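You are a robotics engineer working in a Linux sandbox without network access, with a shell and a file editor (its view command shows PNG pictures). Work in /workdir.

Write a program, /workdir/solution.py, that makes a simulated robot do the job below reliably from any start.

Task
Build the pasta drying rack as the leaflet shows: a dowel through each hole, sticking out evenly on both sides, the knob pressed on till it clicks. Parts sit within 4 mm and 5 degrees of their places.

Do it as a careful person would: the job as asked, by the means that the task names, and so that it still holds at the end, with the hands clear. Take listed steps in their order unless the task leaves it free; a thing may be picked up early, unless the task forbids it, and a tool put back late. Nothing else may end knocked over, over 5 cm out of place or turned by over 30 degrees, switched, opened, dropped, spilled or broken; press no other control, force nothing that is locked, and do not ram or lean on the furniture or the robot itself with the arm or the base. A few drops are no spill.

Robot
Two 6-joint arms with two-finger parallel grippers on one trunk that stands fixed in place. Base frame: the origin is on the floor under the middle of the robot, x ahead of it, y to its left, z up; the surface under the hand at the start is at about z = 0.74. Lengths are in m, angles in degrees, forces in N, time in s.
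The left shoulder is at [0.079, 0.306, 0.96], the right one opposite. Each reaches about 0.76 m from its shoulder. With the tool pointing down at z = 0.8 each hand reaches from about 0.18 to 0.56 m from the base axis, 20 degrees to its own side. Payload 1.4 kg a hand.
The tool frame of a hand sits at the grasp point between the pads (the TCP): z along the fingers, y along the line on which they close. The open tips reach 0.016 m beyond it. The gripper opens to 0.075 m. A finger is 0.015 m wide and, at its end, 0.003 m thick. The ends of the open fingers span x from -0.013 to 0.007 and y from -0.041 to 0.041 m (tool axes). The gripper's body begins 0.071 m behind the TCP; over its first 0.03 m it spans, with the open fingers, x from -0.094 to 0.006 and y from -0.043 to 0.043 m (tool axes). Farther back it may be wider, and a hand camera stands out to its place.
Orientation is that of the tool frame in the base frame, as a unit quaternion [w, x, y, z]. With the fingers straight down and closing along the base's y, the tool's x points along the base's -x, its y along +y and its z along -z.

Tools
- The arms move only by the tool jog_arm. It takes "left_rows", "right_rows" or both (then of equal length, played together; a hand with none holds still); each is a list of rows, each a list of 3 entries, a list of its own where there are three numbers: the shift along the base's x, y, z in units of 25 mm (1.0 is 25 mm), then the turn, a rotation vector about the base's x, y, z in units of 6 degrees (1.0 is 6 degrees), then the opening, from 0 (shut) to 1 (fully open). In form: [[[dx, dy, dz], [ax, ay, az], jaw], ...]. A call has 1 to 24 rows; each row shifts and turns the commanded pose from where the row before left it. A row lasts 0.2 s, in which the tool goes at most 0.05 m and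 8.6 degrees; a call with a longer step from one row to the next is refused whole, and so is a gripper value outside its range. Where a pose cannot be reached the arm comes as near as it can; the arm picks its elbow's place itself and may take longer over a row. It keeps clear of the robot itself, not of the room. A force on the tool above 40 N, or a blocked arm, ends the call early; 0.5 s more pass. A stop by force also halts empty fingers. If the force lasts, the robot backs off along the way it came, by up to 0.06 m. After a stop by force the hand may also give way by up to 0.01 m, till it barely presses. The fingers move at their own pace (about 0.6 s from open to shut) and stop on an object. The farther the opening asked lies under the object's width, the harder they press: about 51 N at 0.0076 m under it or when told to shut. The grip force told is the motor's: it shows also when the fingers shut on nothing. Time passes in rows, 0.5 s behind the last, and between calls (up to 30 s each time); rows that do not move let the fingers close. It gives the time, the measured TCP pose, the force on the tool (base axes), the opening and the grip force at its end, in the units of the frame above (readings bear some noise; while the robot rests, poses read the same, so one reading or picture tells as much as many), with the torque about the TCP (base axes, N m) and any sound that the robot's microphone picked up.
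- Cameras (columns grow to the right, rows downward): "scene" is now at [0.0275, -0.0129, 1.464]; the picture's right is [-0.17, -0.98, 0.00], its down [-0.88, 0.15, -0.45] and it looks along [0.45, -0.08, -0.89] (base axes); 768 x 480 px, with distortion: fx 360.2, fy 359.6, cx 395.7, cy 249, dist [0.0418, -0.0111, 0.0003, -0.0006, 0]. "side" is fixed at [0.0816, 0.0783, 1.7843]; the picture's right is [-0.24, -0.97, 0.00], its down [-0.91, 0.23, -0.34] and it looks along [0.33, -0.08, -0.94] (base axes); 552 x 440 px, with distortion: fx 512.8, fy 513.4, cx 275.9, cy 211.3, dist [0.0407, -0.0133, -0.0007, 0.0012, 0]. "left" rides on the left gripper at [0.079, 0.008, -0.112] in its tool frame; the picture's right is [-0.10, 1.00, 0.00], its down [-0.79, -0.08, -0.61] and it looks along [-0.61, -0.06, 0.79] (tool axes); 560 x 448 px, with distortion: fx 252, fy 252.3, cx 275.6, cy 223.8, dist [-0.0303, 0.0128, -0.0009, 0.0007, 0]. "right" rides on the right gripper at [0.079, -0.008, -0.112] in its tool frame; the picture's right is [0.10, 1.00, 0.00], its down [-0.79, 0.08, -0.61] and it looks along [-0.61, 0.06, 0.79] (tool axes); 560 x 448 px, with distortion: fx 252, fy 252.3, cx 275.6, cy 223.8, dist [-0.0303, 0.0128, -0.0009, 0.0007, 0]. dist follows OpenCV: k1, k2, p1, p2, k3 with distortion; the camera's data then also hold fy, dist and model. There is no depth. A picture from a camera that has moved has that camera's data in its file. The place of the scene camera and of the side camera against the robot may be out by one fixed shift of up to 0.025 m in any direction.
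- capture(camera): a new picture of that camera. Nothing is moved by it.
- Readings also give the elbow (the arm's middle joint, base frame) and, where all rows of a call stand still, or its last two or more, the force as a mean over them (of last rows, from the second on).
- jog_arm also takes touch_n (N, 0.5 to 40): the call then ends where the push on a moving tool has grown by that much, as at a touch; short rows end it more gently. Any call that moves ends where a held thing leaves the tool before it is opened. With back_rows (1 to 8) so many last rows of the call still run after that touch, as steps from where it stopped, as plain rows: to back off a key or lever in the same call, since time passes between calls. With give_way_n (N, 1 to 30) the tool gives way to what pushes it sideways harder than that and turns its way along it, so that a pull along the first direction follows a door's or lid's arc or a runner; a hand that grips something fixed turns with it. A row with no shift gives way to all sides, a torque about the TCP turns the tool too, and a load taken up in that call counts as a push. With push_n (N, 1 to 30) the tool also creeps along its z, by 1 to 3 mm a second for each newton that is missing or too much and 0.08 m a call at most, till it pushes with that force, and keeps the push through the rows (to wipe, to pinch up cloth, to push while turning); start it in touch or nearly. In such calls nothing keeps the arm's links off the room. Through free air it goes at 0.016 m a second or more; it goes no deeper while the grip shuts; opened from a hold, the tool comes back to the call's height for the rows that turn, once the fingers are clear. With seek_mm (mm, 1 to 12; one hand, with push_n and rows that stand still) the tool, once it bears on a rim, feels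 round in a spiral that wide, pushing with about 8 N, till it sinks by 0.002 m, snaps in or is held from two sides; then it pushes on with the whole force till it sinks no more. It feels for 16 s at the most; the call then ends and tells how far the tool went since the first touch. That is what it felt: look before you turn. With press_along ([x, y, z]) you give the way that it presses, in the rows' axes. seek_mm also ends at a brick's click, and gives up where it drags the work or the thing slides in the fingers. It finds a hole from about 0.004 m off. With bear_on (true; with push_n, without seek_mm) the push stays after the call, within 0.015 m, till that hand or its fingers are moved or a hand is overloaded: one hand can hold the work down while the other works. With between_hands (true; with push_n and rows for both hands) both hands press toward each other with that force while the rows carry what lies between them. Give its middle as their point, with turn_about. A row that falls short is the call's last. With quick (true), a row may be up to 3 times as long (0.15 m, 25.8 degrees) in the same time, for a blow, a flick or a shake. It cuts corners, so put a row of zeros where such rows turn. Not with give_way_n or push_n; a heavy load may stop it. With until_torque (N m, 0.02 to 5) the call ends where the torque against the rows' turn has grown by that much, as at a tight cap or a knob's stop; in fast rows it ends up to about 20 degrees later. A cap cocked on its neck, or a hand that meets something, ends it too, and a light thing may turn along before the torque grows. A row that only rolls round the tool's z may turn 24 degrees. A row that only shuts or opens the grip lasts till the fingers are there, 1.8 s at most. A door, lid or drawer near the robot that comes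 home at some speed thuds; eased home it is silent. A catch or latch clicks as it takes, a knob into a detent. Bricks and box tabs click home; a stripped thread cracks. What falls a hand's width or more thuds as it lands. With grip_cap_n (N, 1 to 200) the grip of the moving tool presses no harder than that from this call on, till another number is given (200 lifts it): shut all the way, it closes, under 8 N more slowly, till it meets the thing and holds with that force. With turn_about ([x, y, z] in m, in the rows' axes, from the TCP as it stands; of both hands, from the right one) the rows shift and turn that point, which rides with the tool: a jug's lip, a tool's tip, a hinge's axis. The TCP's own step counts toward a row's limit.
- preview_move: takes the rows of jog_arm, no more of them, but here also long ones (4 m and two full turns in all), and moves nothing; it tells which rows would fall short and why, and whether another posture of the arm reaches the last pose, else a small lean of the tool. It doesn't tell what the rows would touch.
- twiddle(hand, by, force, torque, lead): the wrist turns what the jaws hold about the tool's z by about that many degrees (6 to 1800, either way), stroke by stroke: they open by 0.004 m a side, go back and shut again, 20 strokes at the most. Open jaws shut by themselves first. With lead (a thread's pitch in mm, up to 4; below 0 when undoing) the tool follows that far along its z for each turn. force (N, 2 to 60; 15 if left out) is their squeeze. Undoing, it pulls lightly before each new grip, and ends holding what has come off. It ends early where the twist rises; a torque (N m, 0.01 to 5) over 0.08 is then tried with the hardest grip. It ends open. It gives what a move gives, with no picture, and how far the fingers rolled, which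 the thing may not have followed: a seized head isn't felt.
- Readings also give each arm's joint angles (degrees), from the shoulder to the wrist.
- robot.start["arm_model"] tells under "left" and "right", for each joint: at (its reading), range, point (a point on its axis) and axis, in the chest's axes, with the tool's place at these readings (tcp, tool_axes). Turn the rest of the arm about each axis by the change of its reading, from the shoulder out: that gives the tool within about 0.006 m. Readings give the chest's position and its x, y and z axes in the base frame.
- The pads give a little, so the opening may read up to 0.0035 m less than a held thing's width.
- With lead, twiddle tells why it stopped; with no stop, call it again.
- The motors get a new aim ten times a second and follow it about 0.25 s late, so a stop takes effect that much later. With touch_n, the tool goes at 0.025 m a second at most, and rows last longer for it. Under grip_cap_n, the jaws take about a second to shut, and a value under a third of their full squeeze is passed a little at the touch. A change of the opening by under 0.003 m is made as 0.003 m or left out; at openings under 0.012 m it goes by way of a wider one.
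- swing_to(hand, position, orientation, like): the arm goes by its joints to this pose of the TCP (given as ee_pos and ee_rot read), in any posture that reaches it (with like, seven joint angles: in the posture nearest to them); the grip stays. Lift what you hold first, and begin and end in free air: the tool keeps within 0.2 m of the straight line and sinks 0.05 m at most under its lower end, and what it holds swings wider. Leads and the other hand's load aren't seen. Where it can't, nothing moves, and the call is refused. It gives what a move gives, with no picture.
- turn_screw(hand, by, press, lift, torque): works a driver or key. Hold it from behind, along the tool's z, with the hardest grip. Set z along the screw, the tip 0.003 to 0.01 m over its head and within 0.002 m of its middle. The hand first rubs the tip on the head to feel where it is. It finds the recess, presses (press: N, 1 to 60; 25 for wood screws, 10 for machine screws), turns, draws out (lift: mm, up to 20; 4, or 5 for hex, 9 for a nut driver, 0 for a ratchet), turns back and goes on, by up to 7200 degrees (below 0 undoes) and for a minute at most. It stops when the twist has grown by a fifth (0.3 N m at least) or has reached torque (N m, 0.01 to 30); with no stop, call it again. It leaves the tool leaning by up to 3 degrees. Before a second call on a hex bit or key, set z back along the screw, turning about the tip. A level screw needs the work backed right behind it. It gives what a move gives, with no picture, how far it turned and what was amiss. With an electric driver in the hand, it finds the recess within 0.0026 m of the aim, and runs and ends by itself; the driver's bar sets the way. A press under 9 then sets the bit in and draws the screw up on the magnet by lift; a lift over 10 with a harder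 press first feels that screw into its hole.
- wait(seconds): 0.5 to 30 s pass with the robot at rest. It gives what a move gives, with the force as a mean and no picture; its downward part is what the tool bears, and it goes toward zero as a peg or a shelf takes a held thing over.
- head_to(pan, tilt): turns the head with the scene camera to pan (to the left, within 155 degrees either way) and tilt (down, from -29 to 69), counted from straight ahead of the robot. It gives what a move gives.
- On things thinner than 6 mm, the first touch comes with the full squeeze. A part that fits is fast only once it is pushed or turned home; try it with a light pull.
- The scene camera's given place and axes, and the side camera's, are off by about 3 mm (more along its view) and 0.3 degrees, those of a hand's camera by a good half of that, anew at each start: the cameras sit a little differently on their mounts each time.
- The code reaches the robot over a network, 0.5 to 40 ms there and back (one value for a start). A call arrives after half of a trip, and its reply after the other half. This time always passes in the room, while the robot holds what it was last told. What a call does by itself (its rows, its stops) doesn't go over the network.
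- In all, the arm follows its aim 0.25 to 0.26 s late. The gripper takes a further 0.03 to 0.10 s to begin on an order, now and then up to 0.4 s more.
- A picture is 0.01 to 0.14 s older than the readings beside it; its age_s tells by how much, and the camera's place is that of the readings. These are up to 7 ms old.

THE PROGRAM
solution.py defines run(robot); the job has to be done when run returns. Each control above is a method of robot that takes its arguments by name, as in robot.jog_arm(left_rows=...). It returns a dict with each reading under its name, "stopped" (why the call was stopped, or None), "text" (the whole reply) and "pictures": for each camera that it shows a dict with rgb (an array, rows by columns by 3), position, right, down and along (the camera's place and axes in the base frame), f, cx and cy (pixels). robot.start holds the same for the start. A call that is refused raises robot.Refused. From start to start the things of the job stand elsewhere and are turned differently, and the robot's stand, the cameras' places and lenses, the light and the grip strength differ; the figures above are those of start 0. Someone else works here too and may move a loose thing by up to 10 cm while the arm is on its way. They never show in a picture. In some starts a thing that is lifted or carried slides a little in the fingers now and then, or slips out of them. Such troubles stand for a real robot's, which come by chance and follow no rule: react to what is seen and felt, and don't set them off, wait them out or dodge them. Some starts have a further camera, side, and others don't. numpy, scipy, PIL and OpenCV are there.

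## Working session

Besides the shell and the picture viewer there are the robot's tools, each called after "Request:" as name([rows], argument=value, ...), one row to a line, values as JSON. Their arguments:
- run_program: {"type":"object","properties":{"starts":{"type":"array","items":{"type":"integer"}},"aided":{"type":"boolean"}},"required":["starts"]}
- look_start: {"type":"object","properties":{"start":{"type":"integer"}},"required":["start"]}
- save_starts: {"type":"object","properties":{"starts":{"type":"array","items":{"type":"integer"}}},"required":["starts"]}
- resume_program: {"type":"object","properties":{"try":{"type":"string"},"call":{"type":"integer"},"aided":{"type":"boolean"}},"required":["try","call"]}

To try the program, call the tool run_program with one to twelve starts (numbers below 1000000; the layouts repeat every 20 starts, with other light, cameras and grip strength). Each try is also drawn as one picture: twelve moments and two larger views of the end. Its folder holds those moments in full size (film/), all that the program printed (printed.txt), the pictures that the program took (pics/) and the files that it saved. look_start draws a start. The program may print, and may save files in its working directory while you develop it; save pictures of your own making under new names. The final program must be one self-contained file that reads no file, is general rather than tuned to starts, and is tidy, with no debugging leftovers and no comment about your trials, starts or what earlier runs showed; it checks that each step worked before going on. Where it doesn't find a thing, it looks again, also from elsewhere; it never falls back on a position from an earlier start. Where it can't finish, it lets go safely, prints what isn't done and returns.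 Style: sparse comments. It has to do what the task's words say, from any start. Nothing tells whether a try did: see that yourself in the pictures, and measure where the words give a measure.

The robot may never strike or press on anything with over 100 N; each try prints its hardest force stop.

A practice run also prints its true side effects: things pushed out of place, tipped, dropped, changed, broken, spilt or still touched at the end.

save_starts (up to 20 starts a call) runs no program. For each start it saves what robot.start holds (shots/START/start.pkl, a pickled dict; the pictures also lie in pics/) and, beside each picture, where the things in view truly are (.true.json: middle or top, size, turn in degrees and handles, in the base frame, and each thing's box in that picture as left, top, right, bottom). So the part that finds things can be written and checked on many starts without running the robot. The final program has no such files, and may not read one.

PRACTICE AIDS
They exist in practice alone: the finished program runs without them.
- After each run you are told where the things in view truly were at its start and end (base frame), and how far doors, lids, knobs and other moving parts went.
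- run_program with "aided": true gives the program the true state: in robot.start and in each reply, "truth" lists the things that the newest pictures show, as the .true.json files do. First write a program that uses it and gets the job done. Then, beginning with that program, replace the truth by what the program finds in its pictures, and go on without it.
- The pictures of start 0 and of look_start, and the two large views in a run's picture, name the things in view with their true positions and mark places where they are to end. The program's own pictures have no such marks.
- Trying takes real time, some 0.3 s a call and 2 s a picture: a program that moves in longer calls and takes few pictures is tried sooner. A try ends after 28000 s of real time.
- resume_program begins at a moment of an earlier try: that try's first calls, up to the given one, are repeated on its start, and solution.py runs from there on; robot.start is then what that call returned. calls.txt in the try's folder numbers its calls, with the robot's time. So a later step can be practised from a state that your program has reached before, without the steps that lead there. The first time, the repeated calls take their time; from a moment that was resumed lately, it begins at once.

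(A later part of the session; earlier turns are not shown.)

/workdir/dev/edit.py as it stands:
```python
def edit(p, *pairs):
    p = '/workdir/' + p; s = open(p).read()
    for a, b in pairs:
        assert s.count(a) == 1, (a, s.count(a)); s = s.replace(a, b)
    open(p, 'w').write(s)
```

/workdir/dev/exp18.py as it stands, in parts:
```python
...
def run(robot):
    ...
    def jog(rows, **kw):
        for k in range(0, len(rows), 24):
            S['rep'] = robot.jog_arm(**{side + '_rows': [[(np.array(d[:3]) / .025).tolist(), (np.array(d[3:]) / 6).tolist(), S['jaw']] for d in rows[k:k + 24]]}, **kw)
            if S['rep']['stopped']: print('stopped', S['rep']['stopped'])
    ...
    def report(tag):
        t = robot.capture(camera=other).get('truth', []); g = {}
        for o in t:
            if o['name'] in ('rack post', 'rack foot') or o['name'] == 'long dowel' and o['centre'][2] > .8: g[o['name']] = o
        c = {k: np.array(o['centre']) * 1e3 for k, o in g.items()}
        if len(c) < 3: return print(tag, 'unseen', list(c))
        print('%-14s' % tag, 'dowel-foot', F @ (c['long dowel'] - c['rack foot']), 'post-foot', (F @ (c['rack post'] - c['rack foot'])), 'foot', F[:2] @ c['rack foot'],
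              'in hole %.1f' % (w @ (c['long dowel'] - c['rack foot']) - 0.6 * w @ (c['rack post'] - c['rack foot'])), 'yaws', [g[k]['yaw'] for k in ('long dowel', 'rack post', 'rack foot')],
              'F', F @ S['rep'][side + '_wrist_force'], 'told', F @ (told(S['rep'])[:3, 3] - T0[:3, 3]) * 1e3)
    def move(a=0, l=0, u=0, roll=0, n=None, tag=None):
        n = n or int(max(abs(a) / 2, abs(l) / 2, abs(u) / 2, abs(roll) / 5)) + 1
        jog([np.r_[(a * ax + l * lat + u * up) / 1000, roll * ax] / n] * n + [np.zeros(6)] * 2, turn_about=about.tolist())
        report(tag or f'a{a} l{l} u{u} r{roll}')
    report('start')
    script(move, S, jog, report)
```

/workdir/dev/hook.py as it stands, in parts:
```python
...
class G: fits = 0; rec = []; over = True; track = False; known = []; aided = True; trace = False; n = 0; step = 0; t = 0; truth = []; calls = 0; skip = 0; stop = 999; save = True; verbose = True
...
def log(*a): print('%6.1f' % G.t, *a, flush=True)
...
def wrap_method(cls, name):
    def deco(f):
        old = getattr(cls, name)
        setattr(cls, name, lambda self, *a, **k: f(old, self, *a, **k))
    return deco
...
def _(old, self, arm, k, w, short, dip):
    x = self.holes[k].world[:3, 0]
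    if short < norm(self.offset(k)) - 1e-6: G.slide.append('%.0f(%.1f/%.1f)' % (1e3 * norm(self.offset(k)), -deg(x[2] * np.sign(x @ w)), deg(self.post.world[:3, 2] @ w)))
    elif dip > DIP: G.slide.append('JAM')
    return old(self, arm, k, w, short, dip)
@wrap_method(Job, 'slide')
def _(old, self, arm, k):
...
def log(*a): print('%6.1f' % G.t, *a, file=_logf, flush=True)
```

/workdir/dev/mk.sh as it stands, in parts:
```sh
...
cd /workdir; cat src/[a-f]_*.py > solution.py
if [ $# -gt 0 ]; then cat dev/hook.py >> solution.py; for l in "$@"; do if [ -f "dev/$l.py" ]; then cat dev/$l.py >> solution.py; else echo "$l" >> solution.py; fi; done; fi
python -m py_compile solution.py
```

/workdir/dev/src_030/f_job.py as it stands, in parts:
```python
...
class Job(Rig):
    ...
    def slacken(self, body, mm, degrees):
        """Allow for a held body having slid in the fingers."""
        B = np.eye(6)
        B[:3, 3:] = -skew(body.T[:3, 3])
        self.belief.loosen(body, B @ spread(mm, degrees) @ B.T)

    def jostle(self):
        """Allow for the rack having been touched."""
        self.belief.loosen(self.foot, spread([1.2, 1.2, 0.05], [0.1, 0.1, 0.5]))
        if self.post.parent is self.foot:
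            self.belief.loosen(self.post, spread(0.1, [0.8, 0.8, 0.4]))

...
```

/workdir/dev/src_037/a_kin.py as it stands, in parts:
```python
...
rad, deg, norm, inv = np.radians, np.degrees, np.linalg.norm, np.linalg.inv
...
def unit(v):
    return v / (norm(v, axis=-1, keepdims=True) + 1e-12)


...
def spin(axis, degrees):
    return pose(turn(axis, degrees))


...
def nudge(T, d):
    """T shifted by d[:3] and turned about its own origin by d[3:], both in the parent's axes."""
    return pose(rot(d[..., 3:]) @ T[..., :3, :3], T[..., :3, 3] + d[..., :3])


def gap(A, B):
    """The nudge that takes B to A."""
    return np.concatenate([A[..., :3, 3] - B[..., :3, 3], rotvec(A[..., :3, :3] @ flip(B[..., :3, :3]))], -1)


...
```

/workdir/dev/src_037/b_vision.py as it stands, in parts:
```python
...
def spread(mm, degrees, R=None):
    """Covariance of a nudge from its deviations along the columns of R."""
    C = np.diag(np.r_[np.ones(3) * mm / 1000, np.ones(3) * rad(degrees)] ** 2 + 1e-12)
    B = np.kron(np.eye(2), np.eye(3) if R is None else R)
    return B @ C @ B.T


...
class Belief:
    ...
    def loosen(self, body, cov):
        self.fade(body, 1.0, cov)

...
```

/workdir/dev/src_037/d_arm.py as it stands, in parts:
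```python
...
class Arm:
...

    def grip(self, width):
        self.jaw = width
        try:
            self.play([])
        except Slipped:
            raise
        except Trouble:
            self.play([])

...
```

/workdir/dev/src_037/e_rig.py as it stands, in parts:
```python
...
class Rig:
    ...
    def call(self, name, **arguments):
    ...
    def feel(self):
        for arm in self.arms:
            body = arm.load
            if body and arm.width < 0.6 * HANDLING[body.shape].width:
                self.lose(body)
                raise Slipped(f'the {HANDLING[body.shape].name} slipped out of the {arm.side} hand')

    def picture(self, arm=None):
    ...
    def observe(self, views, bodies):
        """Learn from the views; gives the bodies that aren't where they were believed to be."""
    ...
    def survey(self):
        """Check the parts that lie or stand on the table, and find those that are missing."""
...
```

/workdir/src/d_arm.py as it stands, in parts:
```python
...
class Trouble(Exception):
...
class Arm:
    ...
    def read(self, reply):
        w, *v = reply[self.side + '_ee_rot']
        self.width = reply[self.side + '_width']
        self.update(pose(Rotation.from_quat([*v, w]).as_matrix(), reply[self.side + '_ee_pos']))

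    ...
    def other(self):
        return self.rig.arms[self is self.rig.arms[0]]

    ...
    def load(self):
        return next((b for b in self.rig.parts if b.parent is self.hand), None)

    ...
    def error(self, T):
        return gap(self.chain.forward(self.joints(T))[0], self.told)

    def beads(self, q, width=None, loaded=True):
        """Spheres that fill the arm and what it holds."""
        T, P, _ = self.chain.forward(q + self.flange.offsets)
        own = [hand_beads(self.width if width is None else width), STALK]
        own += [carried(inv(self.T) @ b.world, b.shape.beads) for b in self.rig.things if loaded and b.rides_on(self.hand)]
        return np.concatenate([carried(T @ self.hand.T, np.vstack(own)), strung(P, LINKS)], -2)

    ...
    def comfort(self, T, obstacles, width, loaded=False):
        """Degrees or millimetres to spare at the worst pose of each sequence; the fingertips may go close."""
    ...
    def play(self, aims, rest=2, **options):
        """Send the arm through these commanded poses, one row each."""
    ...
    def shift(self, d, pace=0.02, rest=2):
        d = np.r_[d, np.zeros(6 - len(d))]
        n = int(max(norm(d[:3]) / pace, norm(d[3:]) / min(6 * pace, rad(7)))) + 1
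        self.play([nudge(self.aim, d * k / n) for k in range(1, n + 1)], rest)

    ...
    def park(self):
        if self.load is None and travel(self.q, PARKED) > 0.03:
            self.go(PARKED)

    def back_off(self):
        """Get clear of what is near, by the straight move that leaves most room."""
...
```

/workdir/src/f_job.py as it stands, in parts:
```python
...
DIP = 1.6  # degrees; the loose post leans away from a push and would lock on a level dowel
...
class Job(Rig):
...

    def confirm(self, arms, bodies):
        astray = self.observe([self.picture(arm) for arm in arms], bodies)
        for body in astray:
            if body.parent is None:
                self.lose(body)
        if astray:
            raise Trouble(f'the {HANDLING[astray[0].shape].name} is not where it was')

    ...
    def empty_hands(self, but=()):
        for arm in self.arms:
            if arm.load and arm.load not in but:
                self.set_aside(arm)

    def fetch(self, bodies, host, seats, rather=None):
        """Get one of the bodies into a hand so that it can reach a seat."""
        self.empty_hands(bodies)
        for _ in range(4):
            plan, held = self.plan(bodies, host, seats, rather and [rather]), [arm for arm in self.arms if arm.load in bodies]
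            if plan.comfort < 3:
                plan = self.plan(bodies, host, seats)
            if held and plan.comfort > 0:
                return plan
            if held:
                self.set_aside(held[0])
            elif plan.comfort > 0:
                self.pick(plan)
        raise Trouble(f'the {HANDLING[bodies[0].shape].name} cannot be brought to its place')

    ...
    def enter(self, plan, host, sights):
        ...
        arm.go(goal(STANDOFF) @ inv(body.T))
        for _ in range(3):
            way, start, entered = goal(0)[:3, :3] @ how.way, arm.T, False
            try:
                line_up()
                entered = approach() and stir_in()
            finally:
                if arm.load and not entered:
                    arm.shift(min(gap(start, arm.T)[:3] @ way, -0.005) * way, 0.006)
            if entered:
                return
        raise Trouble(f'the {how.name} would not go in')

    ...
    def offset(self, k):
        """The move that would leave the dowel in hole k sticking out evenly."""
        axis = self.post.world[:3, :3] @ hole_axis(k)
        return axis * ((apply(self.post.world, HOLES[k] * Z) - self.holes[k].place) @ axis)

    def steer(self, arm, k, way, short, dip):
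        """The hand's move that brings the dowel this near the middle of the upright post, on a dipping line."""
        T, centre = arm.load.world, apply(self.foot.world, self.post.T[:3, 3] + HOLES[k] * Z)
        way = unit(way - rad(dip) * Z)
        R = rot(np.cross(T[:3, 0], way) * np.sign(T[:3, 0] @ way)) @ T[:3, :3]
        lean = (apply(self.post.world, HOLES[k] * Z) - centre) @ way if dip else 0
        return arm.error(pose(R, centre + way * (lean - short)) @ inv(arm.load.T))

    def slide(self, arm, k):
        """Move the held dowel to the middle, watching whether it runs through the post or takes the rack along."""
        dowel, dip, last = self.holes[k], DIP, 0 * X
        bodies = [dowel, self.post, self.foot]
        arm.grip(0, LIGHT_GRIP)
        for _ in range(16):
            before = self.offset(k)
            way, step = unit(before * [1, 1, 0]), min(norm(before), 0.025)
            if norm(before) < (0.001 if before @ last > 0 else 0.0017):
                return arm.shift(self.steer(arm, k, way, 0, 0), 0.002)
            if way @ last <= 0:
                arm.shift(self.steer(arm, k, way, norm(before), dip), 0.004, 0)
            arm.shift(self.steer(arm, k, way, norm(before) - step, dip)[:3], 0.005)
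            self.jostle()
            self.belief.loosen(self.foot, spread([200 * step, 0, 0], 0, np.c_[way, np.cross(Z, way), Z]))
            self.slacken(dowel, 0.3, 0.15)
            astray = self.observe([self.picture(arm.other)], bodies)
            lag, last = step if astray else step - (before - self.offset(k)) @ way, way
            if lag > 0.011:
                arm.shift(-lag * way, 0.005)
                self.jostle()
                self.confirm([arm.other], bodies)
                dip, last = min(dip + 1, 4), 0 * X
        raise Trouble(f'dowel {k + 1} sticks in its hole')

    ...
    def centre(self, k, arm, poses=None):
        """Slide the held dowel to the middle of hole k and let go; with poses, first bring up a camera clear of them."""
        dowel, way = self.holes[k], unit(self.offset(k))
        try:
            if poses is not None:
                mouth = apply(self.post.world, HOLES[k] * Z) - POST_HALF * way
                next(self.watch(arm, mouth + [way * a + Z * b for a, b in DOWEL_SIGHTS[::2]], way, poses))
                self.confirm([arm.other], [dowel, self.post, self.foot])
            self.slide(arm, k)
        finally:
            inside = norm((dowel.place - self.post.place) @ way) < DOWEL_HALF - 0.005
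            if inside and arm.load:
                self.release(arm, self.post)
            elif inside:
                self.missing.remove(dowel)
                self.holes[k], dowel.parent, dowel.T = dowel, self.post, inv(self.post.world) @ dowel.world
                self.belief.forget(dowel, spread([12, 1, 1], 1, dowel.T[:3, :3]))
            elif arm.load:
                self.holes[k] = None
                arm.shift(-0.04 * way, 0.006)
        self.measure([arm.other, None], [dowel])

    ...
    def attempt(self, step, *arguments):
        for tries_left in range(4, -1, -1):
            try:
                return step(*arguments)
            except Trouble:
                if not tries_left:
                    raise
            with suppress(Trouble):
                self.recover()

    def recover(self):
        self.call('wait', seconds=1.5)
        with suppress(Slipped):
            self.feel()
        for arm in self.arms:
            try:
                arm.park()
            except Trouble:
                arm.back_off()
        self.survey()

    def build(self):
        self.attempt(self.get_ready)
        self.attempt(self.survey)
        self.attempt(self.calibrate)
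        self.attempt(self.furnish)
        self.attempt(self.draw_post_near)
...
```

Request:
resume_program(try="037_start32", call=169, aided=true)

```text
start 32: the program ran to its end; ended at 300 s after 38 calls; force stops 0; side effects: rack dowel is still touched; picture: runs/042_start32/film.png
truly, at the start (base frame, m): rack foot middle [0.462, 0.044, 0.755], turned 157.0 degrees; rack post middle [0.363, 0.175, 0.754], turned -90.0 degrees; long dowel middle [0.425, 0.377, 0.757], turned 3.0 degrees; long dowel middle [0.427, 0.337, 0.757], turned 3.0 degrees; long dowel middle [0.398, -0.174, 0.757], turned -1.0 degrees; long dowel middle [0.397, -0.214, 0.757], turned -1.0 degrees; long dowel middle [0.43, 0.297, 0.757], turned 3.0 degrees; long dowel middle [0.432, 0.258, 0.757], turned 3.0 degrees; long dowel middle [0.396, -0.254, 0.757], turned -1.0 degrees; long dowel middle [0.396, -0.293, 0.757], turned -1.0 degrees; red knob middle [0.312, -0.045, 0.756], turned 155.0 degrees; dowel rest middle [0.428, 0.317, 0.748], turned -87.0 degrees; dowel rest middle [0.397, -0.234, 0.748], turned -91.0 degrees; long peppermint stick middle [0.515, 0.446, 0.758], turned -90.0 degrees; leaflet middle [0.694, 0.04, 0.873], turned -90.0 degrees; short peppermint stick middle [0.32, 0.562, 0.769], turned -90.0 degrees
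truly, at the end (base frame, m): rack foot middle [0.443, 0.024, 0.755], turned -135.0 degrees; rack post middle [0.443, 0.024, 0.89], turned -135.0 degrees; long dowel middle [0.424, 0.378, 0.757], turned 4.0 degrees; long dowel middle [0.427, 0.338, 0.757], turned 4.0 degrees; long dowel middle [0.398, -0.174, 0.757], turned -1.0 degrees; long dowel middle [0.397, -0.214, 0.757], turned -1.0 degrees; long dowel middle [0.429, 0.298, 0.757], turned 4.0 degrees; long dowel middle [0.378, -0.04, 0.835], turned -135.0 degrees; long dowel middle [0.396, -0.254, 0.757], turned -1.0 degrees; long dowel middle [0.396, -0.293, 0.757], turned -1.0 degrees; red knob middle [0.312, -0.045, 0.756], turned 155.0 degrees; dowel rest middle [0.397, -0.234, 0.748], turned -91.0 degrees; leaflet middle [0.694, 0.04, 0.873], turned -90.0 degrees; dowel rest middle [0.428, 0.318, 0.748], turned -86.0 degrees
foot [-94.7   2.   81. ] post-foot [  1.4  -0.  134. ] foot [ 332.5 -299.9] in hole -95.6 yaws [-136.0, -137.0, -135.0] F [ 0.8 -0.5  2.2] told [-0.9  2.2 -2.7]
a3 l0 u0 r40   dowel-foot [-93.3  -0.8  83. ] post-foot [  2.8  -4.3 135. ] foot [ 332.5 -299.9] in hole -95.0 yaws [-135.0, -135.0, -135.0] F [1.9 6.1 0. ] told [ 0.9 -6.3 -1. ]
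a3 l0 u0 r-40  dowel-foot [-90.5   0.6  80. ] post-foot [  0.   0. 134.] foot [ 332.5 -299.9] in hole -90.5 yaws [-135.0, -135.0, -135.0] F [ 0.4 -0.3  2.6] told [ 3.5  0.4 -5.3]
a3 l0 u0 r20   dowel-foot [-90.5  -0.8  81. ] post-foot [  0.7  -3.5 134. ] foot [ 332.5 -299.9] in hole -90.9 yaws [-136.0, -135.0, -135.0] F [1.3 4.7 0.1] told [ 4.8 -3.4 -3.9]
a8 l0 u0 r0    dowel-foot [-89.1  -0.8  81. ] post-foot [  4.2  -4.3 135. ] foot [ 333.9 -299.9] in hole -91.6 yaws [-136.0, -135.0, -135.0] F [-4.3 -3.2 -0.2] told [ 9.6 -3.9 -3.9]
a-8 l0 u0 r0   dowel-foot [-89.1  -0.8  81. ] post-foot [  3.5  -3.6 135. ] foot [ 333.9 -299.9] in hole -91.2 yaws [-135.0, -135.0, -135.0] F [ 1.9  4.2 -0.9] told [ 5.3 -3.2 -4.3]
a-8 l0 u0 r0   dowel-foot [-91.9   0.6  80. ] post-foot [ -0.   -1.4 134. ] foot [ 332.5 -299.9] in hole -91.9 yaws [-135.0, -135.0, -135.0] F [ 2.3  2.3 -0.1] told [ 0.6 -1.7 -5.2]
a5 l0 u0 r0    dowel-foot [-91.2   1.3  80. ] post-foot [ -0.   -1.4 134. ] foot [ 332.5 -299.9] in hole -91.2 yaws [-135.0, -135.0, -135.0] F [-2.6 -4.2 -0.3] told [ 3.8 -1.7 -5.3]
open           dowel-foot [-91.9   2.   79. ] post-foot [  0.   0. 134.] foot [ 332.5 -299.9] in hole -91.9 yaws [-136.0, -135.0, -135.0] F [-0.6 -2.7 -2. ] told [ 3.9 -1.6 -5.7]
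open           dowel-foot [-91.9   2.   79. ] post-foot [  0.   0. 134.] foot [ 332.5 -299.9] in hole -91.9 yaws [-136.0, -135.0, -135.0] F [-1.6 -2.6 -1.3] told [ 3.9 -1.5 -5.7]
shut           dowel-foot [-91.9   2.   79. ] post-foot [  0.   0. 134.] foot [ 332.5 -299.9] in hole -91.9 yaws [-135.0, -135.0, -135.0] F [-1.7 -3.9 -1.1] told [ 4.  -1.3 -6. ]
a8 l0 u0 r0    dowel-foot [-88.4   1.3  81. ] post-foot [  4.2  -0.  134. ] foot [ 332.5 -299.9] in hole -90.9 yaws [-135.0, -135.0, -135.0] F [-2.   2.8  0.1] told [ 7.7 -2.5 -4.3]
a-8 l0 u0 r0   dowel-foot [-91.2   1.3  81. ] post-foot [  0.   0. 135.] foot [ 332.5 -299.9] in hole -91.2 yaws [-135.0, -135.0, -135.0] F [2.2 0.3 0.4] told [ 2.7 -1.7 -4.2]
a-8 l0 u0 r0   dowel-foot [-91.2   1.3  80. ] post-foot [  0.   0. 135.] foot [ 328.2 -298.5] in hole -91.2 yaws [-135.0, -135.0, -135.0] F [ 2.9  5.2 -1.5] told [-3.2 -0.6 -5.3]
```

```bash
cd /workdir; cat runs/042_start32/printed.txt | cut -c1-200 | head -12
```

```text
start          dowel-foot [-96.9   2.8  83. ] post-foot [  2.8  -0.  134. ] foot [ 337.4 -300.6] in hole -98.6 yaws [-136.0, -136.0, -136.0] F [4.2 4.9 0. ] told [0. 0. 0.]
a-6 l0 u0 r0   dowel-foot [-96.9   2.8  82. ] post-foot [  2.8  -0.  134. ] foot [ 332.5 -299.9] in hole -98.6 yaws [-136.0, -136.0, -136.0] F [ 3.4  4.1 -1.1] told [-4.8  0.6 -0.7]
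a10 l0 u0 r0   dowel-foot [-96.2   2.1  83. ] post-foot [  4.2  -0.  134. ] foot [ 332.5 -299.9] in hole -98.7 yaws [-136.0, -136.0, -136.0] F [-4.  -3.8  0.7] told [-0.3 -0.7  1.1]
a-5 l0 u0 r0   dowel-foot [-96.2   2.1  83. ] post-foot [  4.2  -0.  134. ] foot [ 332.5 -299.9] in hole -98.7 yaws [-136.0, -136.0, -136.0] F [0.9 3.1 0.4] told [-3.  -0.1  0.5]
a0 l0 u0 r20   dowel-foot [-96.2  -0.8  84. ] post-foot [  4.2  -4.3 135. ] foot [ 332.5 -299.9] in hole -98.7 yaws [-135.0, -135.0, -135.0] F [ 1.8  6.1 -1.8] told [-2.4 -5.5  2.1]
a3 l0 u0 r-40  dowel-foot [-94.7   2.   81. ] post-foot [  1.4  -0.  134. ] foot [ 332.5 -299.9] in hole -95.6 yaws [-136.0, -137.0, -135.0] F [ 0.8 -0.5  2.2] told [-0.9  2.2 -2.7]
a3 l0 u0 r40   dowel-foot [-93.3  -0.8  83. ] post-foot [  2.8  -4.3 135. ] foot [ 332.5 -299.9] in hole -95.0 yaws [-135.0, -135.0, -135.0] F [1.9 6.1 0. ] told [ 0.9 -6.3 -1. ]
a3 l0 u0 r-40  dowel-foot [-90.5   0.6  80. ] post-foot [  0.   0. 134.] foot [ 332.5 -299.9] in hole -90.5 yaws [-135.0, -135.0, -135.0] F [ 0.4 -0.3  2.6] told [ 3.5  0.4 -5.3]
a3 l0 u0 r20   dowel-foot [-90.5  -0.8  81. ] post-foot [  0.7  -3.5 134. ] foot [ 332.5 -299.9] in hole -90.9 yaws [-136.0, -135.0, -135.0] F [1.3 4.7 0.1] told [ 4.8 -3.4 -3.9]
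a8 l0 u0 r0    dowel-foot [-89.1  -0.8  81. ] post-foot [  4.2  -4.3 135. ] foot [ 333.9 -299.9] in hole -91.6 yaws [-136.0, -135.0, -135.0] F [-4.3 -3.2 -0.2] told [ 9.6 -3.9 -3.9]
a-8 l0 u0 r0   dowel-foot [-89.1  -0.8  81. ] post-foot [  3.5  -3.6 135. ] foot [ 333.9 -299.9] in hole -91.2 yaws [-135.0, -135.0, -135.0] F [ 1.9  4.2 -0.9] told [ 5.3 -3.2 -4.3]
a-8 l0 u0 r0   dowel-foot [-91.9   0.6  80. ] post-foot [ -0.   -1.4 134. ] foot [ 332.5 -299.9] in hole -91.9 yaws [-135.0, -135.0, -135.0] F [ 2.3  2.3 -0.1] told [ 0.6 -1.7 -5.2]
```

```bash
cd /workdir; python - <<'E'
s=open('dev/exp18.py').read()
s=s.replace("""    report('start')
""","""    def pivot(dip=0, yaw=0, at=0.098):
        n = int(max(abs(dip), abs(yaw)) / 0.5) + 1
        jog([np.r_[0, 0, 0, dip * lat + yaw * up] / n] * n + [np.zeros(6)] * 2, turn_about=(Dt[:3, 3] + at * ax - T0[:3, 3]).tolist())
        report(f'dip{dip} yaw{yaw}')
    S['pivot'] = pivot
    report('start')
""").replace("'F', F @ S['rep'][side + '_wrist_force'], ","").replace("'dowel-foot'","'d'").replace("'post-foot'","'p'").replace("'yaws', ","")
open('dev/exp18.py','w').write(s)
E
cat > dev/e18a.py <<'E'
RUN, PIC = '037_start32', 53
def script(move, S, jog, report):
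    pivot = S['pivot']
    move(a=-3)
    for _ in range(7): pivot(dip=-1)
    for _ in range(3): pivot(dip=1)
    move(a=6); move(a=4); move(a=4); move(a=-6); move(a=-4); move(a=-4); move(a=4)
    S['jaw'] = 0.4; move(n=5, tag='open'); S['jaw'] = 0; move(n=5, tag='shut')
    pivot(yaw=1.5); pivot(yaw=1.5); pivot(yaw=1.5); pivot(yaw=-6); pivot(yaw=-1.5); pivot(yaw=-1.5); pivot(yaw=4.5)
    move(a=6); move(a=4); move(a=4)
E
cat src/a_kin.py dev/exp18.py dev/e18a.py > solution.py
```

```text
(no output)
```

Request:
resume_program(try="037_start32", call=169, aided=true)

```text
start 32: the program ran to its end; ended at 316 s after 62 calls; force stops 0; side effects: rack dowel is still touched; picture: runs/043_start32/film.png
truly, at the start (base frame, m): rack foot middle [0.462, 0.044, 0.755], turned 157.0 degrees; rack post middle [0.363, 0.175, 0.754], turned -90.0 degrees; long dowel middle [0.425, 0.377, 0.757], turned 3.0 degrees; long dowel middle [0.427, 0.337, 0.757], turned 3.0 degrees; long dowel middle [0.398, -0.174, 0.757], turned -1.0 degrees; long dowel middle [0.397, -0.214, 0.757], turned -1.0 degrees; long dowel middle [0.43, 0.297, 0.757], turned 3.0 degrees; long dowel middle [0.432, 0.258, 0.757], turned 3.0 degrees; long dowel middle [0.396, -0.254, 0.757], turned -1.0 degrees; long dowel middle [0.396, -0.293, 0.757], turned -1.0 degrees; red knob middle [0.312, -0.045, 0.756], turned 155.0 degrees; dowel rest middle [0.428, 0.317, 0.748], turned -87.0 degrees; dowel rest middle [0.397, -0.234, 0.748], turned -91.0 degrees; long peppermint stick middle [0.515, 0.446, 0.758], turned -90.0 degrees; leaflet middle [0.694, 0.04, 0.873], turned -90.0 degrees; short peppermint stick middle [0.32, 0.562, 0.769], turned -90.0 degrees
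truly, at the end (base frame, m): rack foot middle [0.455, 0.032, 0.755], turned -136.0 degrees; rack post middle [0.456, 0.033, 0.889], turned -135.0 degrees; long dowel middle [0.424, 0.378, 0.757], turned 4.0 degrees; long dowel middle [0.427, 0.338, 0.757], turned 4.0 degrees; long dowel middle [0.398, -0.174, 0.757], turned -1.0 degrees; long dowel middle [0.397, -0.214, 0.757], turned -1.0 degrees; long dowel middle [0.429, 0.298, 0.757], turned 4.0 degrees; long dowel middle [0.385, -0.036, 0.831], turned -136.0 degrees; long dowel middle [0.396, -0.254, 0.757], turned -1.0 degrees; long dowel middle [0.396, -0.293, 0.757], turned -1.0 degrees; red knob middle [0.312, -0.045, 0.756], turned 155.0 degrees; dowel rest middle [0.397, -0.234, 0.748], turned -91.0 degrees; leaflet middle [0.694, 0.04, 0.873], turned -90.0 degrees; dowel rest middle [0.428, 0.318, 0.748], turned -86.0 degrees
99.9] in hole -99.1 [-136.0, -136.0, -136.0] told [ -0.9  -1.4 -14.6]
a4 l0 u0 r0    d [-97.6   0.6  76. ] p [  1.4  -1.4 134. ] foot [ 336.  -300.6] in hole -98.4 [-136.0, -136.0, -136.0] told [  1.8  -2.4 -14.2]
a-6 l0 u0 r0   d [-97.6   2.1  75. ] p [  1.4  -1.4 134. ] foot [ 336.  -300.6] in hole -98.4 [-136.0, -136.0, -136.0] told [ -1.1  -1.1 -14.6]
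a-4 l0 u0 r0   d [-97.6   2.1  76. ] p [  1.4  -1.4 134. ] foot [ 336.  -300.6] in hole -98.4 [-136.0, -136.0, -136.0] told [ -2.3  -0.6 -14.1]
a-4 l0 u0 r0   d [-99.    2.1  76. ] p [ -0.7  -0.7 134. ] foot [ 336.  -300.6] in hole -98.6 [-136.0, -136.0, -136.0] told [ -3.5   0.  -14.1]
a4 l0 u0 r0    d [-99.    2.1  75. ] p [ -0.7  -0.7 134. ] foot [ 336.  -300.6] in hole -98.6 [-136.0, -136.0, -136.0] told [ -1.8  -0.1 -14.5]
open           d [-98.3   2.8  75. ] p [  0.   0. 134.] foot [ 336.  -300.6] in hole -98.3 [-136.0, -136.0, -136.0] told [ -1.1  -0.6 -14.1]
shut           d [-99.    2.1  75. ] p [  0.   0. 134.] foot [ 336.  -300.6] in hole -99.0 [-135.0, -135.0, -136.0] told [ -2.1  -1.3 -13.3]
dip0 yaw1.5    d [-98.3  -0.1  75. ] p [  0.   0. 134.] foot [ 336.  -300.6] in hole -98.3 [-135.0, -135.0, -136.0] told [ -2.9  -4.6 -13.8]
dip0 yaw1.5    d [-98.3  -2.9  75. ] p [  0.   0. 134.] foot [ 336.  -300.6] in hole -98.3 [-133.0, -134.0, -136.0] told [ -3.1 -10.4 -13.7]
dip0 yaw1.5    d [-98.3  -4.3  75. ] p [  0.   0. 134.] foot [ 335.3 -301.3] in hole -98.3 [-132.0, -134.0, -135.0] told [ -3.3 -15.  -14.6]
dip0 yaw-6     d [-97.6   4.9  75. ] p [  0.7   0.7 134. ] foot [ 335.3 -301.3] in hole -98.0 [-137.0, -136.0, -135.0] told [ -0.8   3.9 -14.1]
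dip0 yaw-1.5   d [-99.    6.3  75. ] p [  0.   0. 134.] foot [ 336.  -300.6] in hole -99.0 [-138.0, -137.0, -135.0] told [ -1.1   8.8 -14.2]
dip0 yaw-1.5   d [-96.8   8.4  75. ] p [  1.4  -0.  134. ] foot [ 335.3 -299.9] in hole -97.7 [-140.0, -138.0, -137.0] told [ -0.1  13.9 -13.8]
dip0 yaw4.5    d [-97.6   2.1  75. ] p [  1.4  -0.  134. ] foot [ 335.3 -299.9] in hole -98.4 [-136.0, -136.0, -137.0] told [ -0.7   1.4 -14.2]
a6 l0 u0 r0    d [-98.3   1.4  75. ] p [  0.7  -0.7 134. ] foot [ 336.7 -299.9] in hole -98.7 [-136.0, -136.0, -137.0] told [  1.6  -0.5 -14.3]
a4 l0 u0 r0    d [-97.6   2.1  75. ] p [  1.4  -0.  134. ] foot [ 338.8 -300.7] in hole -98.4 [-136.0, -135.0, -136.0] told [  4.   -1.4 -14. ]
a4 l0 u0 r0    d [-97.6   2.1  76. ] p [  1.4  -0.  134. ] foot [ 342.4 -301.4] in hole -98.4 [-136.0, -135.0, -136.0] told [  7.8  -2.2 -13.7]
```

```bash
cd /workdir; cat runs/043_start32/printed.txt | cut -c1-200 | head -16
```

```text
start          d [-96.9   2.8  83. ] p [  2.8  -0.  134. ] foot [ 337.4 -300.6] in hole -98.6 [-136.0, -136.0, -136.0] told [0. 0. 0.]
a-3 l0 u0 r0   d [-96.9   2.8  83. ] p [  2.8  -0.  134. ] foot [ 333.9 -299.9] in hole -98.6 [-136.0, -136.0, -136.0] told [-3.7  0.4  0.3]
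dip-1 yaw0     d [-98.3   2.8  81. ] p [  0.7   0.7 134. ] foot [ 333.9 -299.9] in hole -98.7 [-136.0, -136.0, -136.0] told [-4.7  1.6 -2.8]
dip-1 yaw0     d [-99.    2.1  79. ] p [ -1.4   0.  134. ] foot [ 333.9 -299.9] in hole -98.1 [-136.0, -136.0, -136.0] told [-5.  -0.  -6.1]
dip-1 yaw0     d [-100.4    2.1   78. ] p [ -2.8   0.  134. ] foot [ 333.9 -299.9] in hole -98.7 [-136.0, -136.0, -136.0] told [-5.9  0.5 -9.6]
dip-1 yaw0     d [-101.1    1.4   76. ] p [ -3.5  -0.7 134. ] foot [ 333.9 -299.9] in hole -99.0 [-136.0, -136.0, -136.0] told [ -6.6  -0.2 -13.1]
dip-1 yaw0     d [-101.1    2.8   75. ] p [ -4.2   0.  134. ] foot [ 333.9 -299.9] in hole -98.6 [-136.0, -136.0, -136.0] told [ -6.7   0.3 -16.6]
dip-1 yaw0     d [-101.1    1.4   74. ] p [ -5.   -0.7 134. ] foot [ 333.9 -299.9] in hole -98.1 [-136.0, -136.0, -136.0] told [ -7.1  -0.4 -18.5]
dip-1 yaw0     d [-101.1    1.4   72. ] p [ -5.   -0.7 134. ] foot [ 333.9 -299.9] in hole -98.1 [-135.0, -136.0, -136.0] told [ -7.   -0.9 -22.5]
dip1 yaw0      d [-101.1    1.4   72. ] p [ -4.2   0.  134. ] foot [ 333.9 -299.9] in hole -98.6 [-136.0, -136.0, -136.0] told [ -6.   -0.5 -22.1]
dip1 yaw0      d [-99.7   1.4  74. ] p [ -2.1  -0.7 134. ] foot [ 333.9 -299.9] in hole -98.4 [-136.0, -136.0, -136.0] told [ -5.   -0.6 -17.6]
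dip1 yaw0      d [-99.    2.1  74. ] p [ -0.7  -0.7 134. ] foot [ 333.9 -299.9] in hole -98.6 [-136.0, -136.0, -136.0] told [ -5.   -0.3 -16.2]
a6 l0 u0 r0    d [-98.3   1.4  75. ] p [ -0.   -1.4 134. ] foot [ 333.9 -299.9] in hole -98.3 [-136.0, -136.0, -136.0] told [ -2.   -0.6 -14.6]
a4 l0 u0 r0    d [-98.3   1.4  75. ] p [  1.4  -1.4 134. ] foot [ 333.9 -299.9] in hole -99.1 [-136.0, -136.0, -136.0] told [ -0.9  -1.4 -14.6]
a4 l0 u0 r0    d [-97.6   0.6  76. ] p [  1.4  -1.4 134. ] foot [ 336.  -300.6] in hole -98.4 [-136.0, -136.0, -136.0] told [  1.8  -2.4 -14.2]
a-6 l0 u0 r0   d [-97.6   2.1  75. ] p [  1.4  -1.4 134. ] foot [ 336.  -300.6] in hole -98.4 [-136.0, -136.0, -136.0] told [ -1.1  -1.1 -14.6]
```

```bash
cd /workdir; cat > dev/e18a.py <<'E'
RUN, PIC = '037_start32', 53
def script(move, S, jog, report):
    pivot = S['pivot']
    move(a=-3); pivot(dip=-1.4)
    for _ in range(6): move(a=4)
    move(a=-6)
    S['jaw'] = 0.6; move(n=5, tag='open'); move(n=20, tag='open'); move(n=20, tag='open'); S['jaw'] = 0; move(n=5, tag='shut')
    for _ in range(3): move(a=4)
    for k in range(8): move(a=5, roll=(15 if k == 0 else 30) * (-1) ** (k + 1))
    move(roll=-15)
    for _ in range(5): move(a=4)
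E
cat src/a_kin.py dev/exp18.py dev/e18a.py > solution.py
```

```text
(no output)
```

Request:
resume_program(try="037_start32", call=169, aided=true)

```text
start 32: the program ran to its end; ended at 324 s after 62 calls; force stops 0; side effects: rack dowel is still touched; picture: runs/044_start32/film.png
truly, at the start (base frame, m): rack foot middle [0.462, 0.044, 0.755], turned 157.0 degrees; rack post middle [0.363, 0.175, 0.754], turned -90.0 degrees; long dowel middle [0.425, 0.377, 0.757], turned 3.0 degrees; long dowel middle [0.427, 0.337, 0.757], turned 3.0 degrees; long dowel middle [0.398, -0.174, 0.757], turned -1.0 degrees; long dowel middle [0.397, -0.214, 0.757], turned -1.0 degrees; long dowel middle [0.43, 0.297, 0.757], turned 3.0 degrees; long dowel middle [0.432, 0.258, 0.757], turned 3.0 degrees; long dowel middle [0.396, -0.254, 0.757], turned -1.0 degrees; long dowel middle [0.396, -0.293, 0.757], turned -1.0 degrees; red knob middle [0.312, -0.045, 0.756], turned 155.0 degrees; dowel rest middle [0.428, 0.317, 0.748], turned -87.0 degrees; dowel rest middle [0.397, -0.234, 0.748], turned -91.0 degrees; long peppermint stick middle [0.515, 0.446, 0.758], turned -90.0 degrees; leaflet middle [0.694, 0.04, 0.873], turned -90.0 degrees; short peppermint stick middle [0.32, 0.562, 0.769], turned -90.0 degrees
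truly, at the end (base frame, m): rack foot middle [0.47, 0.044, 0.755], turned -135.0 degrees; rack post middle [0.47, 0.044, 0.889], turned -135.0 degrees; long dowel middle [0.424, 0.378, 0.757], turned 4.0 degrees; long dowel middle [0.427, 0.338, 0.757], turned 4.0 degrees; long dowel middle [0.398, -0.174, 0.757], turned -1.0 degrees; long dowel middle [0.397, -0.214, 0.757], turned -1.0 degrees; long dowel middle [0.429, 0.298, 0.757], turned 4.0 degrees; long dowel middle [0.433, 0.005, 0.83], turned -134.0 degrees; long dowel middle [0.396, -0.254, 0.757], turned -1.0 degrees; long dowel middle [0.396, -0.293, 0.757], turned -1.0 degrees; red knob middle [0.312, -0.045, 0.756], turned 155.0 degrees; dowel rest middle [0.397, -0.234, 0.748], turned -91.0 degrees; leaflet middle [0.694, 0.04, 0.873], turned -90.0 degrees; dowel rest middle [0.428, 0.318, 0.748], turned -86.0 degrees
0.7  77. ] p [  0.   0. 134.] foot [ 345.2 -301.4] in hole -99.0 [-135.0, -135.0, -136.0] told [11.7 -0.7 -4.1]
a4 l0 u0 r0    d [-99.    0.7  77. ] p [  0.   0. 134.] foot [ 345.2 -301.4] in hole -99.0 [-135.0, -135.0, -136.0] told [13.9 -1.3 -4.4]
a4 l0 u0 r0    d [-98.3  -0.1  76. ] p [  0.7  -0.7 134. ] foot [ 345.2 -301.4] in hole -98.7 [-135.0, -135.0, -136.0] told [15. -2. -5.]
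a4 l0 u0 r0    d [-97.6  -0.8  77. ] p [  0.7  -2.1 134. ] foot [ 348.  -301.4] in hole -98.0 [-135.0, -135.0, -136.0] told [18.2 -2.7 -4.5]
a5 l0 u0 r-15  d [-85.6  -0.1  77. ] p [  0.    1.4 134. ] foot [ 348.  -301.4] in hole -85.6 [-134.0, -136.0, -136.0] told [29.2  0.  -7.1]
a5 l0 u0 r30   d [-82.7  -0.2  77. ] p [  1.4  -0.  134. ] foot [ 348.  -301.4] in hole -83.6 [-135.0, -136.0, -136.0] told [32.1 -5.3 -3.8]
a5 l0 u0 r-30  d [-74.3  -1.6  76. ] p [  0.   0. 134.] foot [ 348.  -301.4] in hole -74.3 [-134.0, -135.0, -136.0] told [39.3 -1.3 -7.8]
a5 l0 u0 r30   d [-73.5   0.5  76. ] p [  0.   0. 134.] foot [ 348.  -301.4] in hole -73.5 [-135.0, -136.0, -136.0] told [41.5 -5.5 -6.4]
a5 l0 u0 r-30  d [-63.6  -1.   75. ] p [  0.   0. 134.] foot [ 348.  -301.4] in hole -63.6 [-134.0, -135.0, -136.0] told [48.8 -0.5 -9.7]
a5 l0 u0 r30   d [-62.9  -0.3  76. ] p [  0.   0. 134.] foot [ 348.  -301.4] in hole -62.9 [-135.0, -136.0, -136.0] told [51.9 -5.5 -7.7]
a5 l0 u0 r-30  d [-58.  -1.  75.] p [  0.   0. 134.] foot [ 348.  -301.4] in hole -58.0 [-133.0, -135.0, -136.0] told [ 57.9  -1.7 -11.4]
a5 l0 u0 r30   d [-55.2  -1.   75. ] p [ -0.   -1.4 134. ] foot [ 348.  -301.4] in hole -55.2 [-134.0, -136.0, -136.0] told [59.8 -7.3 -9.7]
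a0 l0 u0 r-15  d [-55.9  -0.3  75. ] p [ -1.4   0.  134. ] foot [ 348.  -301.4] in hole -55.0 [-134.0, -135.0, -136.0] told [ 59.7  -4.1 -11.5]
a4 l0 u0 r0    d [-55.2  -1.   75. ] p [ -0.7  -0.7 134. ] foot [ 348.  -301.4] in hole -54.7 [-134.0, -135.0, -136.0] told [ 61.3  -4.8 -11.4]
a4 l0 u0 r0    d [-55.2  -1.   75. ] p [ -1.4   0.  134. ] foot [ 351.6 -302.2] in hole -54.3 [-133.0, -135.0, -136.0] told [ 64.7  -5.4 -11.2]
a4 l0 u0 r0    d [-54.5  -0.3  75. ] p [  0.   0. 134.] foot [ 353.7 -302.9] in hole -54.5 [-133.0, -135.0, -135.0] told [ 67.8  -6.3 -11.1]
a4 l0 u0 r0    d [-55.2  -1.   75. ] p [ -0.7  -0.7 134. ] foot [ 357.9 -302.9] in hole -54.7 [-133.0, -135.0, -135.0] told [ 71.9  -6.9 -10.7]
a4 l0 u0 r0    d [-53.7  -1.1  75. ] p [  0.   0. 134.] foot [ 361.4 -303.6] in hole -53.7 [-134.0, -135.0, -135.0] told [ 76.5  -6.7 -10.7]
```

```bash
cd /workdir; cat runs/044_start32/printed.txt | cut -c1-200 | head -18
```

```text
start          d [-96.9   2.8  83. ] p [  2.8  -0.  134. ] foot [ 337.4 -300.6] in hole -98.6 [-136.0, -136.0, -136.0] told [0. 0. 0.]
a-3 l0 u0 r0   d [-96.9   2.8  83. ] p [  2.8  -0.  134. ] foot [ 333.9 -299.9] in hole -98.6 [-136.0, -136.0, -136.0] told [-3.7  0.4  0.3]
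dip-1.4 yaw0   d [-98.3   2.8  81. ] p [  0.   0. 134.] foot [ 333.9 -299.9] in hole -98.3 [-136.0, -136.0, -136.0] told [-4.9  1.1 -3.9]
a4 l0 u0 r0    d [-99.    2.1  80. ] p [  0.   0. 134.] foot [ 333.9 -299.9] in hole -99.0 [-136.0, -136.0, -136.0] told [-2.  -0.1 -4.9]
a4 l0 u0 r0    d [-99.    2.1  80. ] p [  0.   0. 134.] foot [ 333.9 -299.9] in hole -99.0 [-136.0, -136.0, -136.0] told [-1.1 -0.7 -5.7]
a4 l0 u0 r0    d [-96.2   2.1  80. ] p [  4.2  -0.  134. ] foot [ 334.6 -300.6] in hole -98.7 [-136.0, -136.0, -136.0] told [ 2.1 -1.1 -5.3]
a4 l0 u0 r0    d [-96.2   2.1  80. ] p [  3.5  -0.7 134. ] foot [ 337.4 -300.6] in hole -98.3 [-136.0, -136.0, -136.0] told [ 4.8 -1.4 -5.6]
a4 l0 u0 r0    d [-96.2   2.1  80. ] p [  4.2  -1.4 134. ] foot [ 341.7 -300.7] in hole -98.7 [-136.0, -136.0, -136.0] told [ 8.9 -1.6 -5.7]
a4 l0 u0 r0    d [-96.2   2.1  80. ] p [  3.5  -0.7 134. ] foot [ 345.2 -301.4] in hole -98.3 [-136.0, -136.0, -136.0] told [12.4 -1.5 -5.9]
a-6 l0 u0 r0   d [-96.9   2.8  80. ] p [  3.5  -0.7 134. ] foot [ 345.2 -301.4] in hole -99.0 [-136.0, -136.0, -136.0] told [ 9.4 -0.7 -5. ]
open           d [-99.7   2.8  76. ] p [ -1.4   0.  134. ] foot [ 345.2 -301.4] in hole -98.8 [-136.0, -136.0, -136.0] told [11.3 -1.1 -4.6]
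open           d [-99.    3.5  76. ] p [ -0.7   0.7 134. ] foot [ 345.2 -301.4] in hole -98.6 [-136.0, -136.0, -136.0] told [11.2 -1.3 -4.3]
open           d [-99.    3.5  76. ] p [ -0.7   0.7 134. ] foot [ 345.2 -301.4] in hole -98.6 [-136.0, -136.0, -136.0] told [11.2 -1.3 -4.1]
shut           d [-99.    0.7  77. ] p [  0.   0. 134.] foot [ 345.2 -301.4] in hole -99.0 [-135.0, -135.0, -136.0] told [11.7 -0.7 -4.1]
a4 l0 u0 r0    d [-99.    0.7  77. ] p [  0.   0. 134.] foot [ 345.2 -301.4] in hole -99.0 [-135.0, -135.0, -136.0] told [13.9 -1.3 -4.4]
a4 l0 u0 r0    d [-98.3  -0.1  76. ] p [  0.7  -0.7 134. ] foot [ 345.2 -301.4] in hole -98.7 [-135.0, -135.0, -136.0] told [15. -2. -5.]
a4 l0 u0 r0    d [-97.6  -0.8  77. ] p [  0.7  -2.1 134. ] foot [ 348.  -301.4] in hole -98.0 [-135.0, -135.0, -136.0] told [18.2 -2.7 -4.5]
a5 l0 u0 r-15  d [-85.6  -0.1  77. ] p [  0.    1.4 134. ] foot [ 348.  -301.4] in hole -85.6 [-134.0, -136.0, -136.0] told [29.2  0.  -7.1]
```

```bash
cd /workdir; diff -r dev/src_037 src; cp dev/src_037/d_arm.py dev/src_037/f_job.py src/; cat dev/edit.py; python - <<'E'
exec(open('dev/edit.py').read())
edit('src/d_arm.py', ("""    def grip(self, width):
""", """    def twist(self, move):
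        \"\"\"Shift the held dowel while rolling it to and fro, which eases it through a tight hole.\"\"\"
        def rolled(part, degrees):
            return shift(np.multiply.outer(part, move)) @ self.load.world @ spin(X, degrees) @ inv(self.load.T)

        angles, cycles = np.array([-16, -12, -8, 8, 12, 16]), int(norm(move) / 0.008) + 1
        obstacles = self.obstacles(beads=self.other.beads(self.other.q, loaded=False))
        free = np.r_[-4, 4, angles[self.comfort(rolled([0, 1], angles[:, None]), obstacles, self.width) > 0]]
        low, high = max(free.min(), min(-10, free.max() - 20)), min(free.max(), max(10, free.min() + 20))
        t = np.linspace(0, 1, 14 * cycles + 1)[1:]
        wave = np.interp(np.sin(2 * np.pi * cycles * t), [-1, 0, 1], [low, 0, high])
        self.play(nudge(self.aim, self.error(rolled(t, wave))))

    def grip(self, width):
"""))
edit('src/f_job.py', ("""        dowel, dip, last = self.holes[k], DIP, 0 * X
        bodies = [dowel, self.post, self.foot]
        for _ in range(16):
            before = self.offset(k)
            way, step = unit(before * [1, 1, 0]), min(norm(before), 0.025)
            if norm(before) < (0.001 if before @ last > 0 else 0.0017):
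                return arm.shift(self.steer(arm, k, way, 0, 0), 0.002)
            if way @ last <= 0:
                arm.shift(self.steer(arm, k, way, norm(before), dip), 0.004, 0)
            arm.shift(self.steer(arm, k, way, norm(before) - step, dip)[:3], 0.005)
            self.jostle()
            self.belief.loosen(self.foot, spread([200 * step, 0, 0], 0, np.c_[way, np.cross(Z, way), Z]))
            self.slacken(dowel, 0.3, 0.15)
            astray = self.observe([self.picture(arm.other)], bodies)
            lag, last = step if astray else step - (before - self.offset(k)) @ way, way
            if lag > 0.011:
                arm.shift(-lag * way, 0.005)
                self.jostle()
                self.confirm([arm.other], bodies)
                dip, last = min(dip + 1, 4), 0 * X
        raise Trouble(f'dowel {k + 1} sticks in its hole')
""", """        dowel, last, lag, tight = self.holes[k], 0 * X, 0, False
        bodies = [dowel, self.post, self.foot]

        def allow(step):
            self.jostle()
            self.belief.loosen(self.foot, spread([200 * step, 0, 0], 0, np.c_[way, np.cross(Z, way), Z]))
            self.slacken(dowel, 0.3, 0.15)

        for _ in range(20):
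            before = self.offset(k)
            way, step = unit(before * [1, 1, 0]), min(norm(before), 0.02)
            if norm(before) < (0.001 if before @ last > 0 else 0.0017):
                return arm.shift(self.steer(arm, k, way, 0, 0), 0.002)
            if way @ last <= 0:
                arm.shift(self.steer(arm, k, way, norm(before), DIP), 0.004, 0)
                lag = 0
            move, last = self.steer(arm, k, way, norm(before) - step, DIP)[:3], way
            arm.twist(move) if tight else arm.shift(move, 0.005)
            allow(step)
            astray = self.observe([self.picture(arm.other)], bodies)
            lag += step - (before - self.offset(k)) @ way
            if astray or lag > 0.011:
                arm.twist(0 * X)
                allow(step)
                self.confirm([arm.other], bodies)
                if tight and norm(self.offset(k) - before) < 0.1 * step:
                    break
                tight, last = True, 0 * X
        raise Trouble(f'dowel {k + 1} sticks in its hole')
"""), ("""                self.holes[k] = None
                arm.shift(-0.04 * way, 0.006)
""", """                self.holes[k] = None
                arm.twist(-0.04 * way)
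"""), ("""                    arm.shift(min(gap(start, arm.T)[:3] @ way, -0.005) * way, 0.006)
""", """                    back = min(gap(start, arm.T)[:3] @ way, -0.005) * way
                    arm.twist(back) if body.shape is DOWEL else arm.shift(back, 0.006)
"""), ("""    def confirm(self, arms, bodies):
        astray""", """    def require(self, bodies):
        for body in bodies:
            if body not in self.things:
                raise Trouble(f'the {HANDLING[body.shape].name} cannot be found')

    def confirm(self, arms, bodies):
        self.require(bodies)
        astray"""), ("""        self.empty_hands(bodies)
        for _ in range(4):
""", """        if not bodies:
            raise Trouble('no dowel can be found')
        self.require(bodies)
        self.empty_hands(bodies)
        for _ in range(4):
"""), ("""            with suppress(Trouble):
                self.recover()

    def recover(self):
        self.call('wait', seconds=1.5)
        with suppress(Slipped):
            self.feel()
        for arm in self.arms:
            try:
                arm.park()
            except Trouble:
                arm.back_off()
        self.survey()
""", """            self.recover()

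    def recover(self):
        for _ in range(3):
            with suppress(Trouble):
                self.call('wait', seconds=1.5)
                with suppress(Slipped):
                    self.feel()
                for arm in self.arms:
                    try:
                        arm.park()
                    except Trouble:
                        arm.back_off()
                self.survey()
            if self.foot in self.things and self.post in self.things:
                break
        self.require([self.foot, self.post])
"""))
edit('dev/hook.py', ("""    elif dip > DIP: G.slide.append('JAM')
""", ""), ("""@wrap_method(Job, 'slide')""", """@wrap_method(Arm, 'twist')
def _(old, self, move):
    getattr(G, 'slide', []).append('TW' if norm(move) else 'JAM'); G.twists = getattr(G, 'twists', 0) + 1
    if traceback.extract_stack()[-3].name != 'slide': log('   twist', move * 1e3)
    return old(self, move)
@wrap_method(Job, 'slide')"""))
E
dev/mk.sh 'G.verbose=False; G.skip=7; G.run="037_start32"; G.stop=9'
```

```text
diff -r dev/src_037/d_arm.py src/d_arm.py
167c167
<     def play(self, aims, rest=2):
---
>     def play(self, aims, rest=2, **options):
171c171
<             reply = self.rig.call('jog_arm', **self.rows(aims[k:k + 24]))
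---
>             reply = self.rig.call('jog_arm', **self.rows(aims[k:k + 24]), **options)
196c196
<     def grip(self, width):
---
>     def grip(self, width, force=200):
199c199
<             self.play([])
---
>             self.play([], grip_cap_n=force)
diff -r dev/src_037/f_job.py src/f_job.py
6a7
> LIGHT_GRIP = 4
413a415
>         arm.grip(0, LIGHT_GRIP)
def edit(p, *pairs):
    p = '/workdir/' + p; s = open(p).read()
    for a, b in pairs:
        assert s.count(a) == 1, (a, s.count(a)); s = s.replace(a, b)
    open(p, 'w').write(s)
```

Request:
resume_program(try="037_start32", call=115, aided=true)

```text
start 32: the program ran to its end; ended at 351 s after 131 calls; force stops 0; side effects: none; picture: runs/045_start32/film.png
truly, at the start (base frame, m): rack foot middle [0.462, 0.044, 0.755], turned 157.0 degrees; rack post middle [0.363, 0.175, 0.754], turned -90.0 degrees; long dowel middle [0.425, 0.377, 0.757], turned 3.0 degrees; long dowel middle [0.427, 0.337, 0.757], turned 3.0 degrees; long dowel middle [0.398, -0.174, 0.757], turned -1.0 degrees; long dowel middle [0.397, -0.214, 0.757], turned -1.0 degrees; long dowel middle [0.43, 0.297, 0.757], turned 3.0 degrees; long dowel middle [0.432, 0.258, 0.757], turned 3.0 degrees; long dowel middle [0.396, -0.254, 0.757], turned -1.0 degrees; long dowel middle [0.396, -0.293, 0.757], turned -1.0 degrees; red knob middle [0.312, -0.045, 0.756], turned 155.0 degrees; dowel rest middle [0.428, 0.317, 0.748], turned -87.0 degrees; dowel rest middle [0.397, -0.234, 0.748], turned -91.0 degrees; long peppermint stick middle [0.515, 0.446, 0.758], turned -90.0 degrees; leaflet middle [0.694, 0.04, 0.873], turned -90.0 degrees; short peppermint stick middle [0.32, 0.562, 0.769], turned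 -90.0 degrees
truly, at the end (base frame, m): rack foot middle [0.445, 0.021, 0.755], turned -135.0 degrees; rack post middle [0.445, 0.021, 0.889], turned -135.0 degrees; long dowel middle [0.424, 0.378, 0.757], turned 4.0 degrees; long dowel middle [0.427, 0.337, 0.757], turned 4.0 degrees; long dowel middle [0.445, 0.022, 0.856], turned 136.0 degrees; long dowel middle [0.397, -0.214, 0.757], turned -1.0 degrees; long dowel middle [0.429, 0.298, 0.757], turned 4.0 degrees; long dowel middle [0.447, 0.023, 0.832], turned -136.0 degrees; long dowel middle [0.396, -0.254, 0.757], turned -1.0 degrees; long dowel middle [0.396, -0.293, 0.757], turned -1.0 degrees; red knob middle [0.312, -0.045, 0.756], turned 155.0 degrees; dowel rest middle [0.428, 0.318, 0.748], turned -87.0 degrees; leaflet middle [0.694, 0.04, 0.873], turned -90.0 degrees; long peppermint stick middle [0.515, 0.446, 0.758], turned -90.0 degrees; dowel rest middle [0.397, -0.234, 0.748], turned -91.0 degrees; gingerbread roof middle [0.515, 0.531, 0.755], turned -90.0 degrees
```

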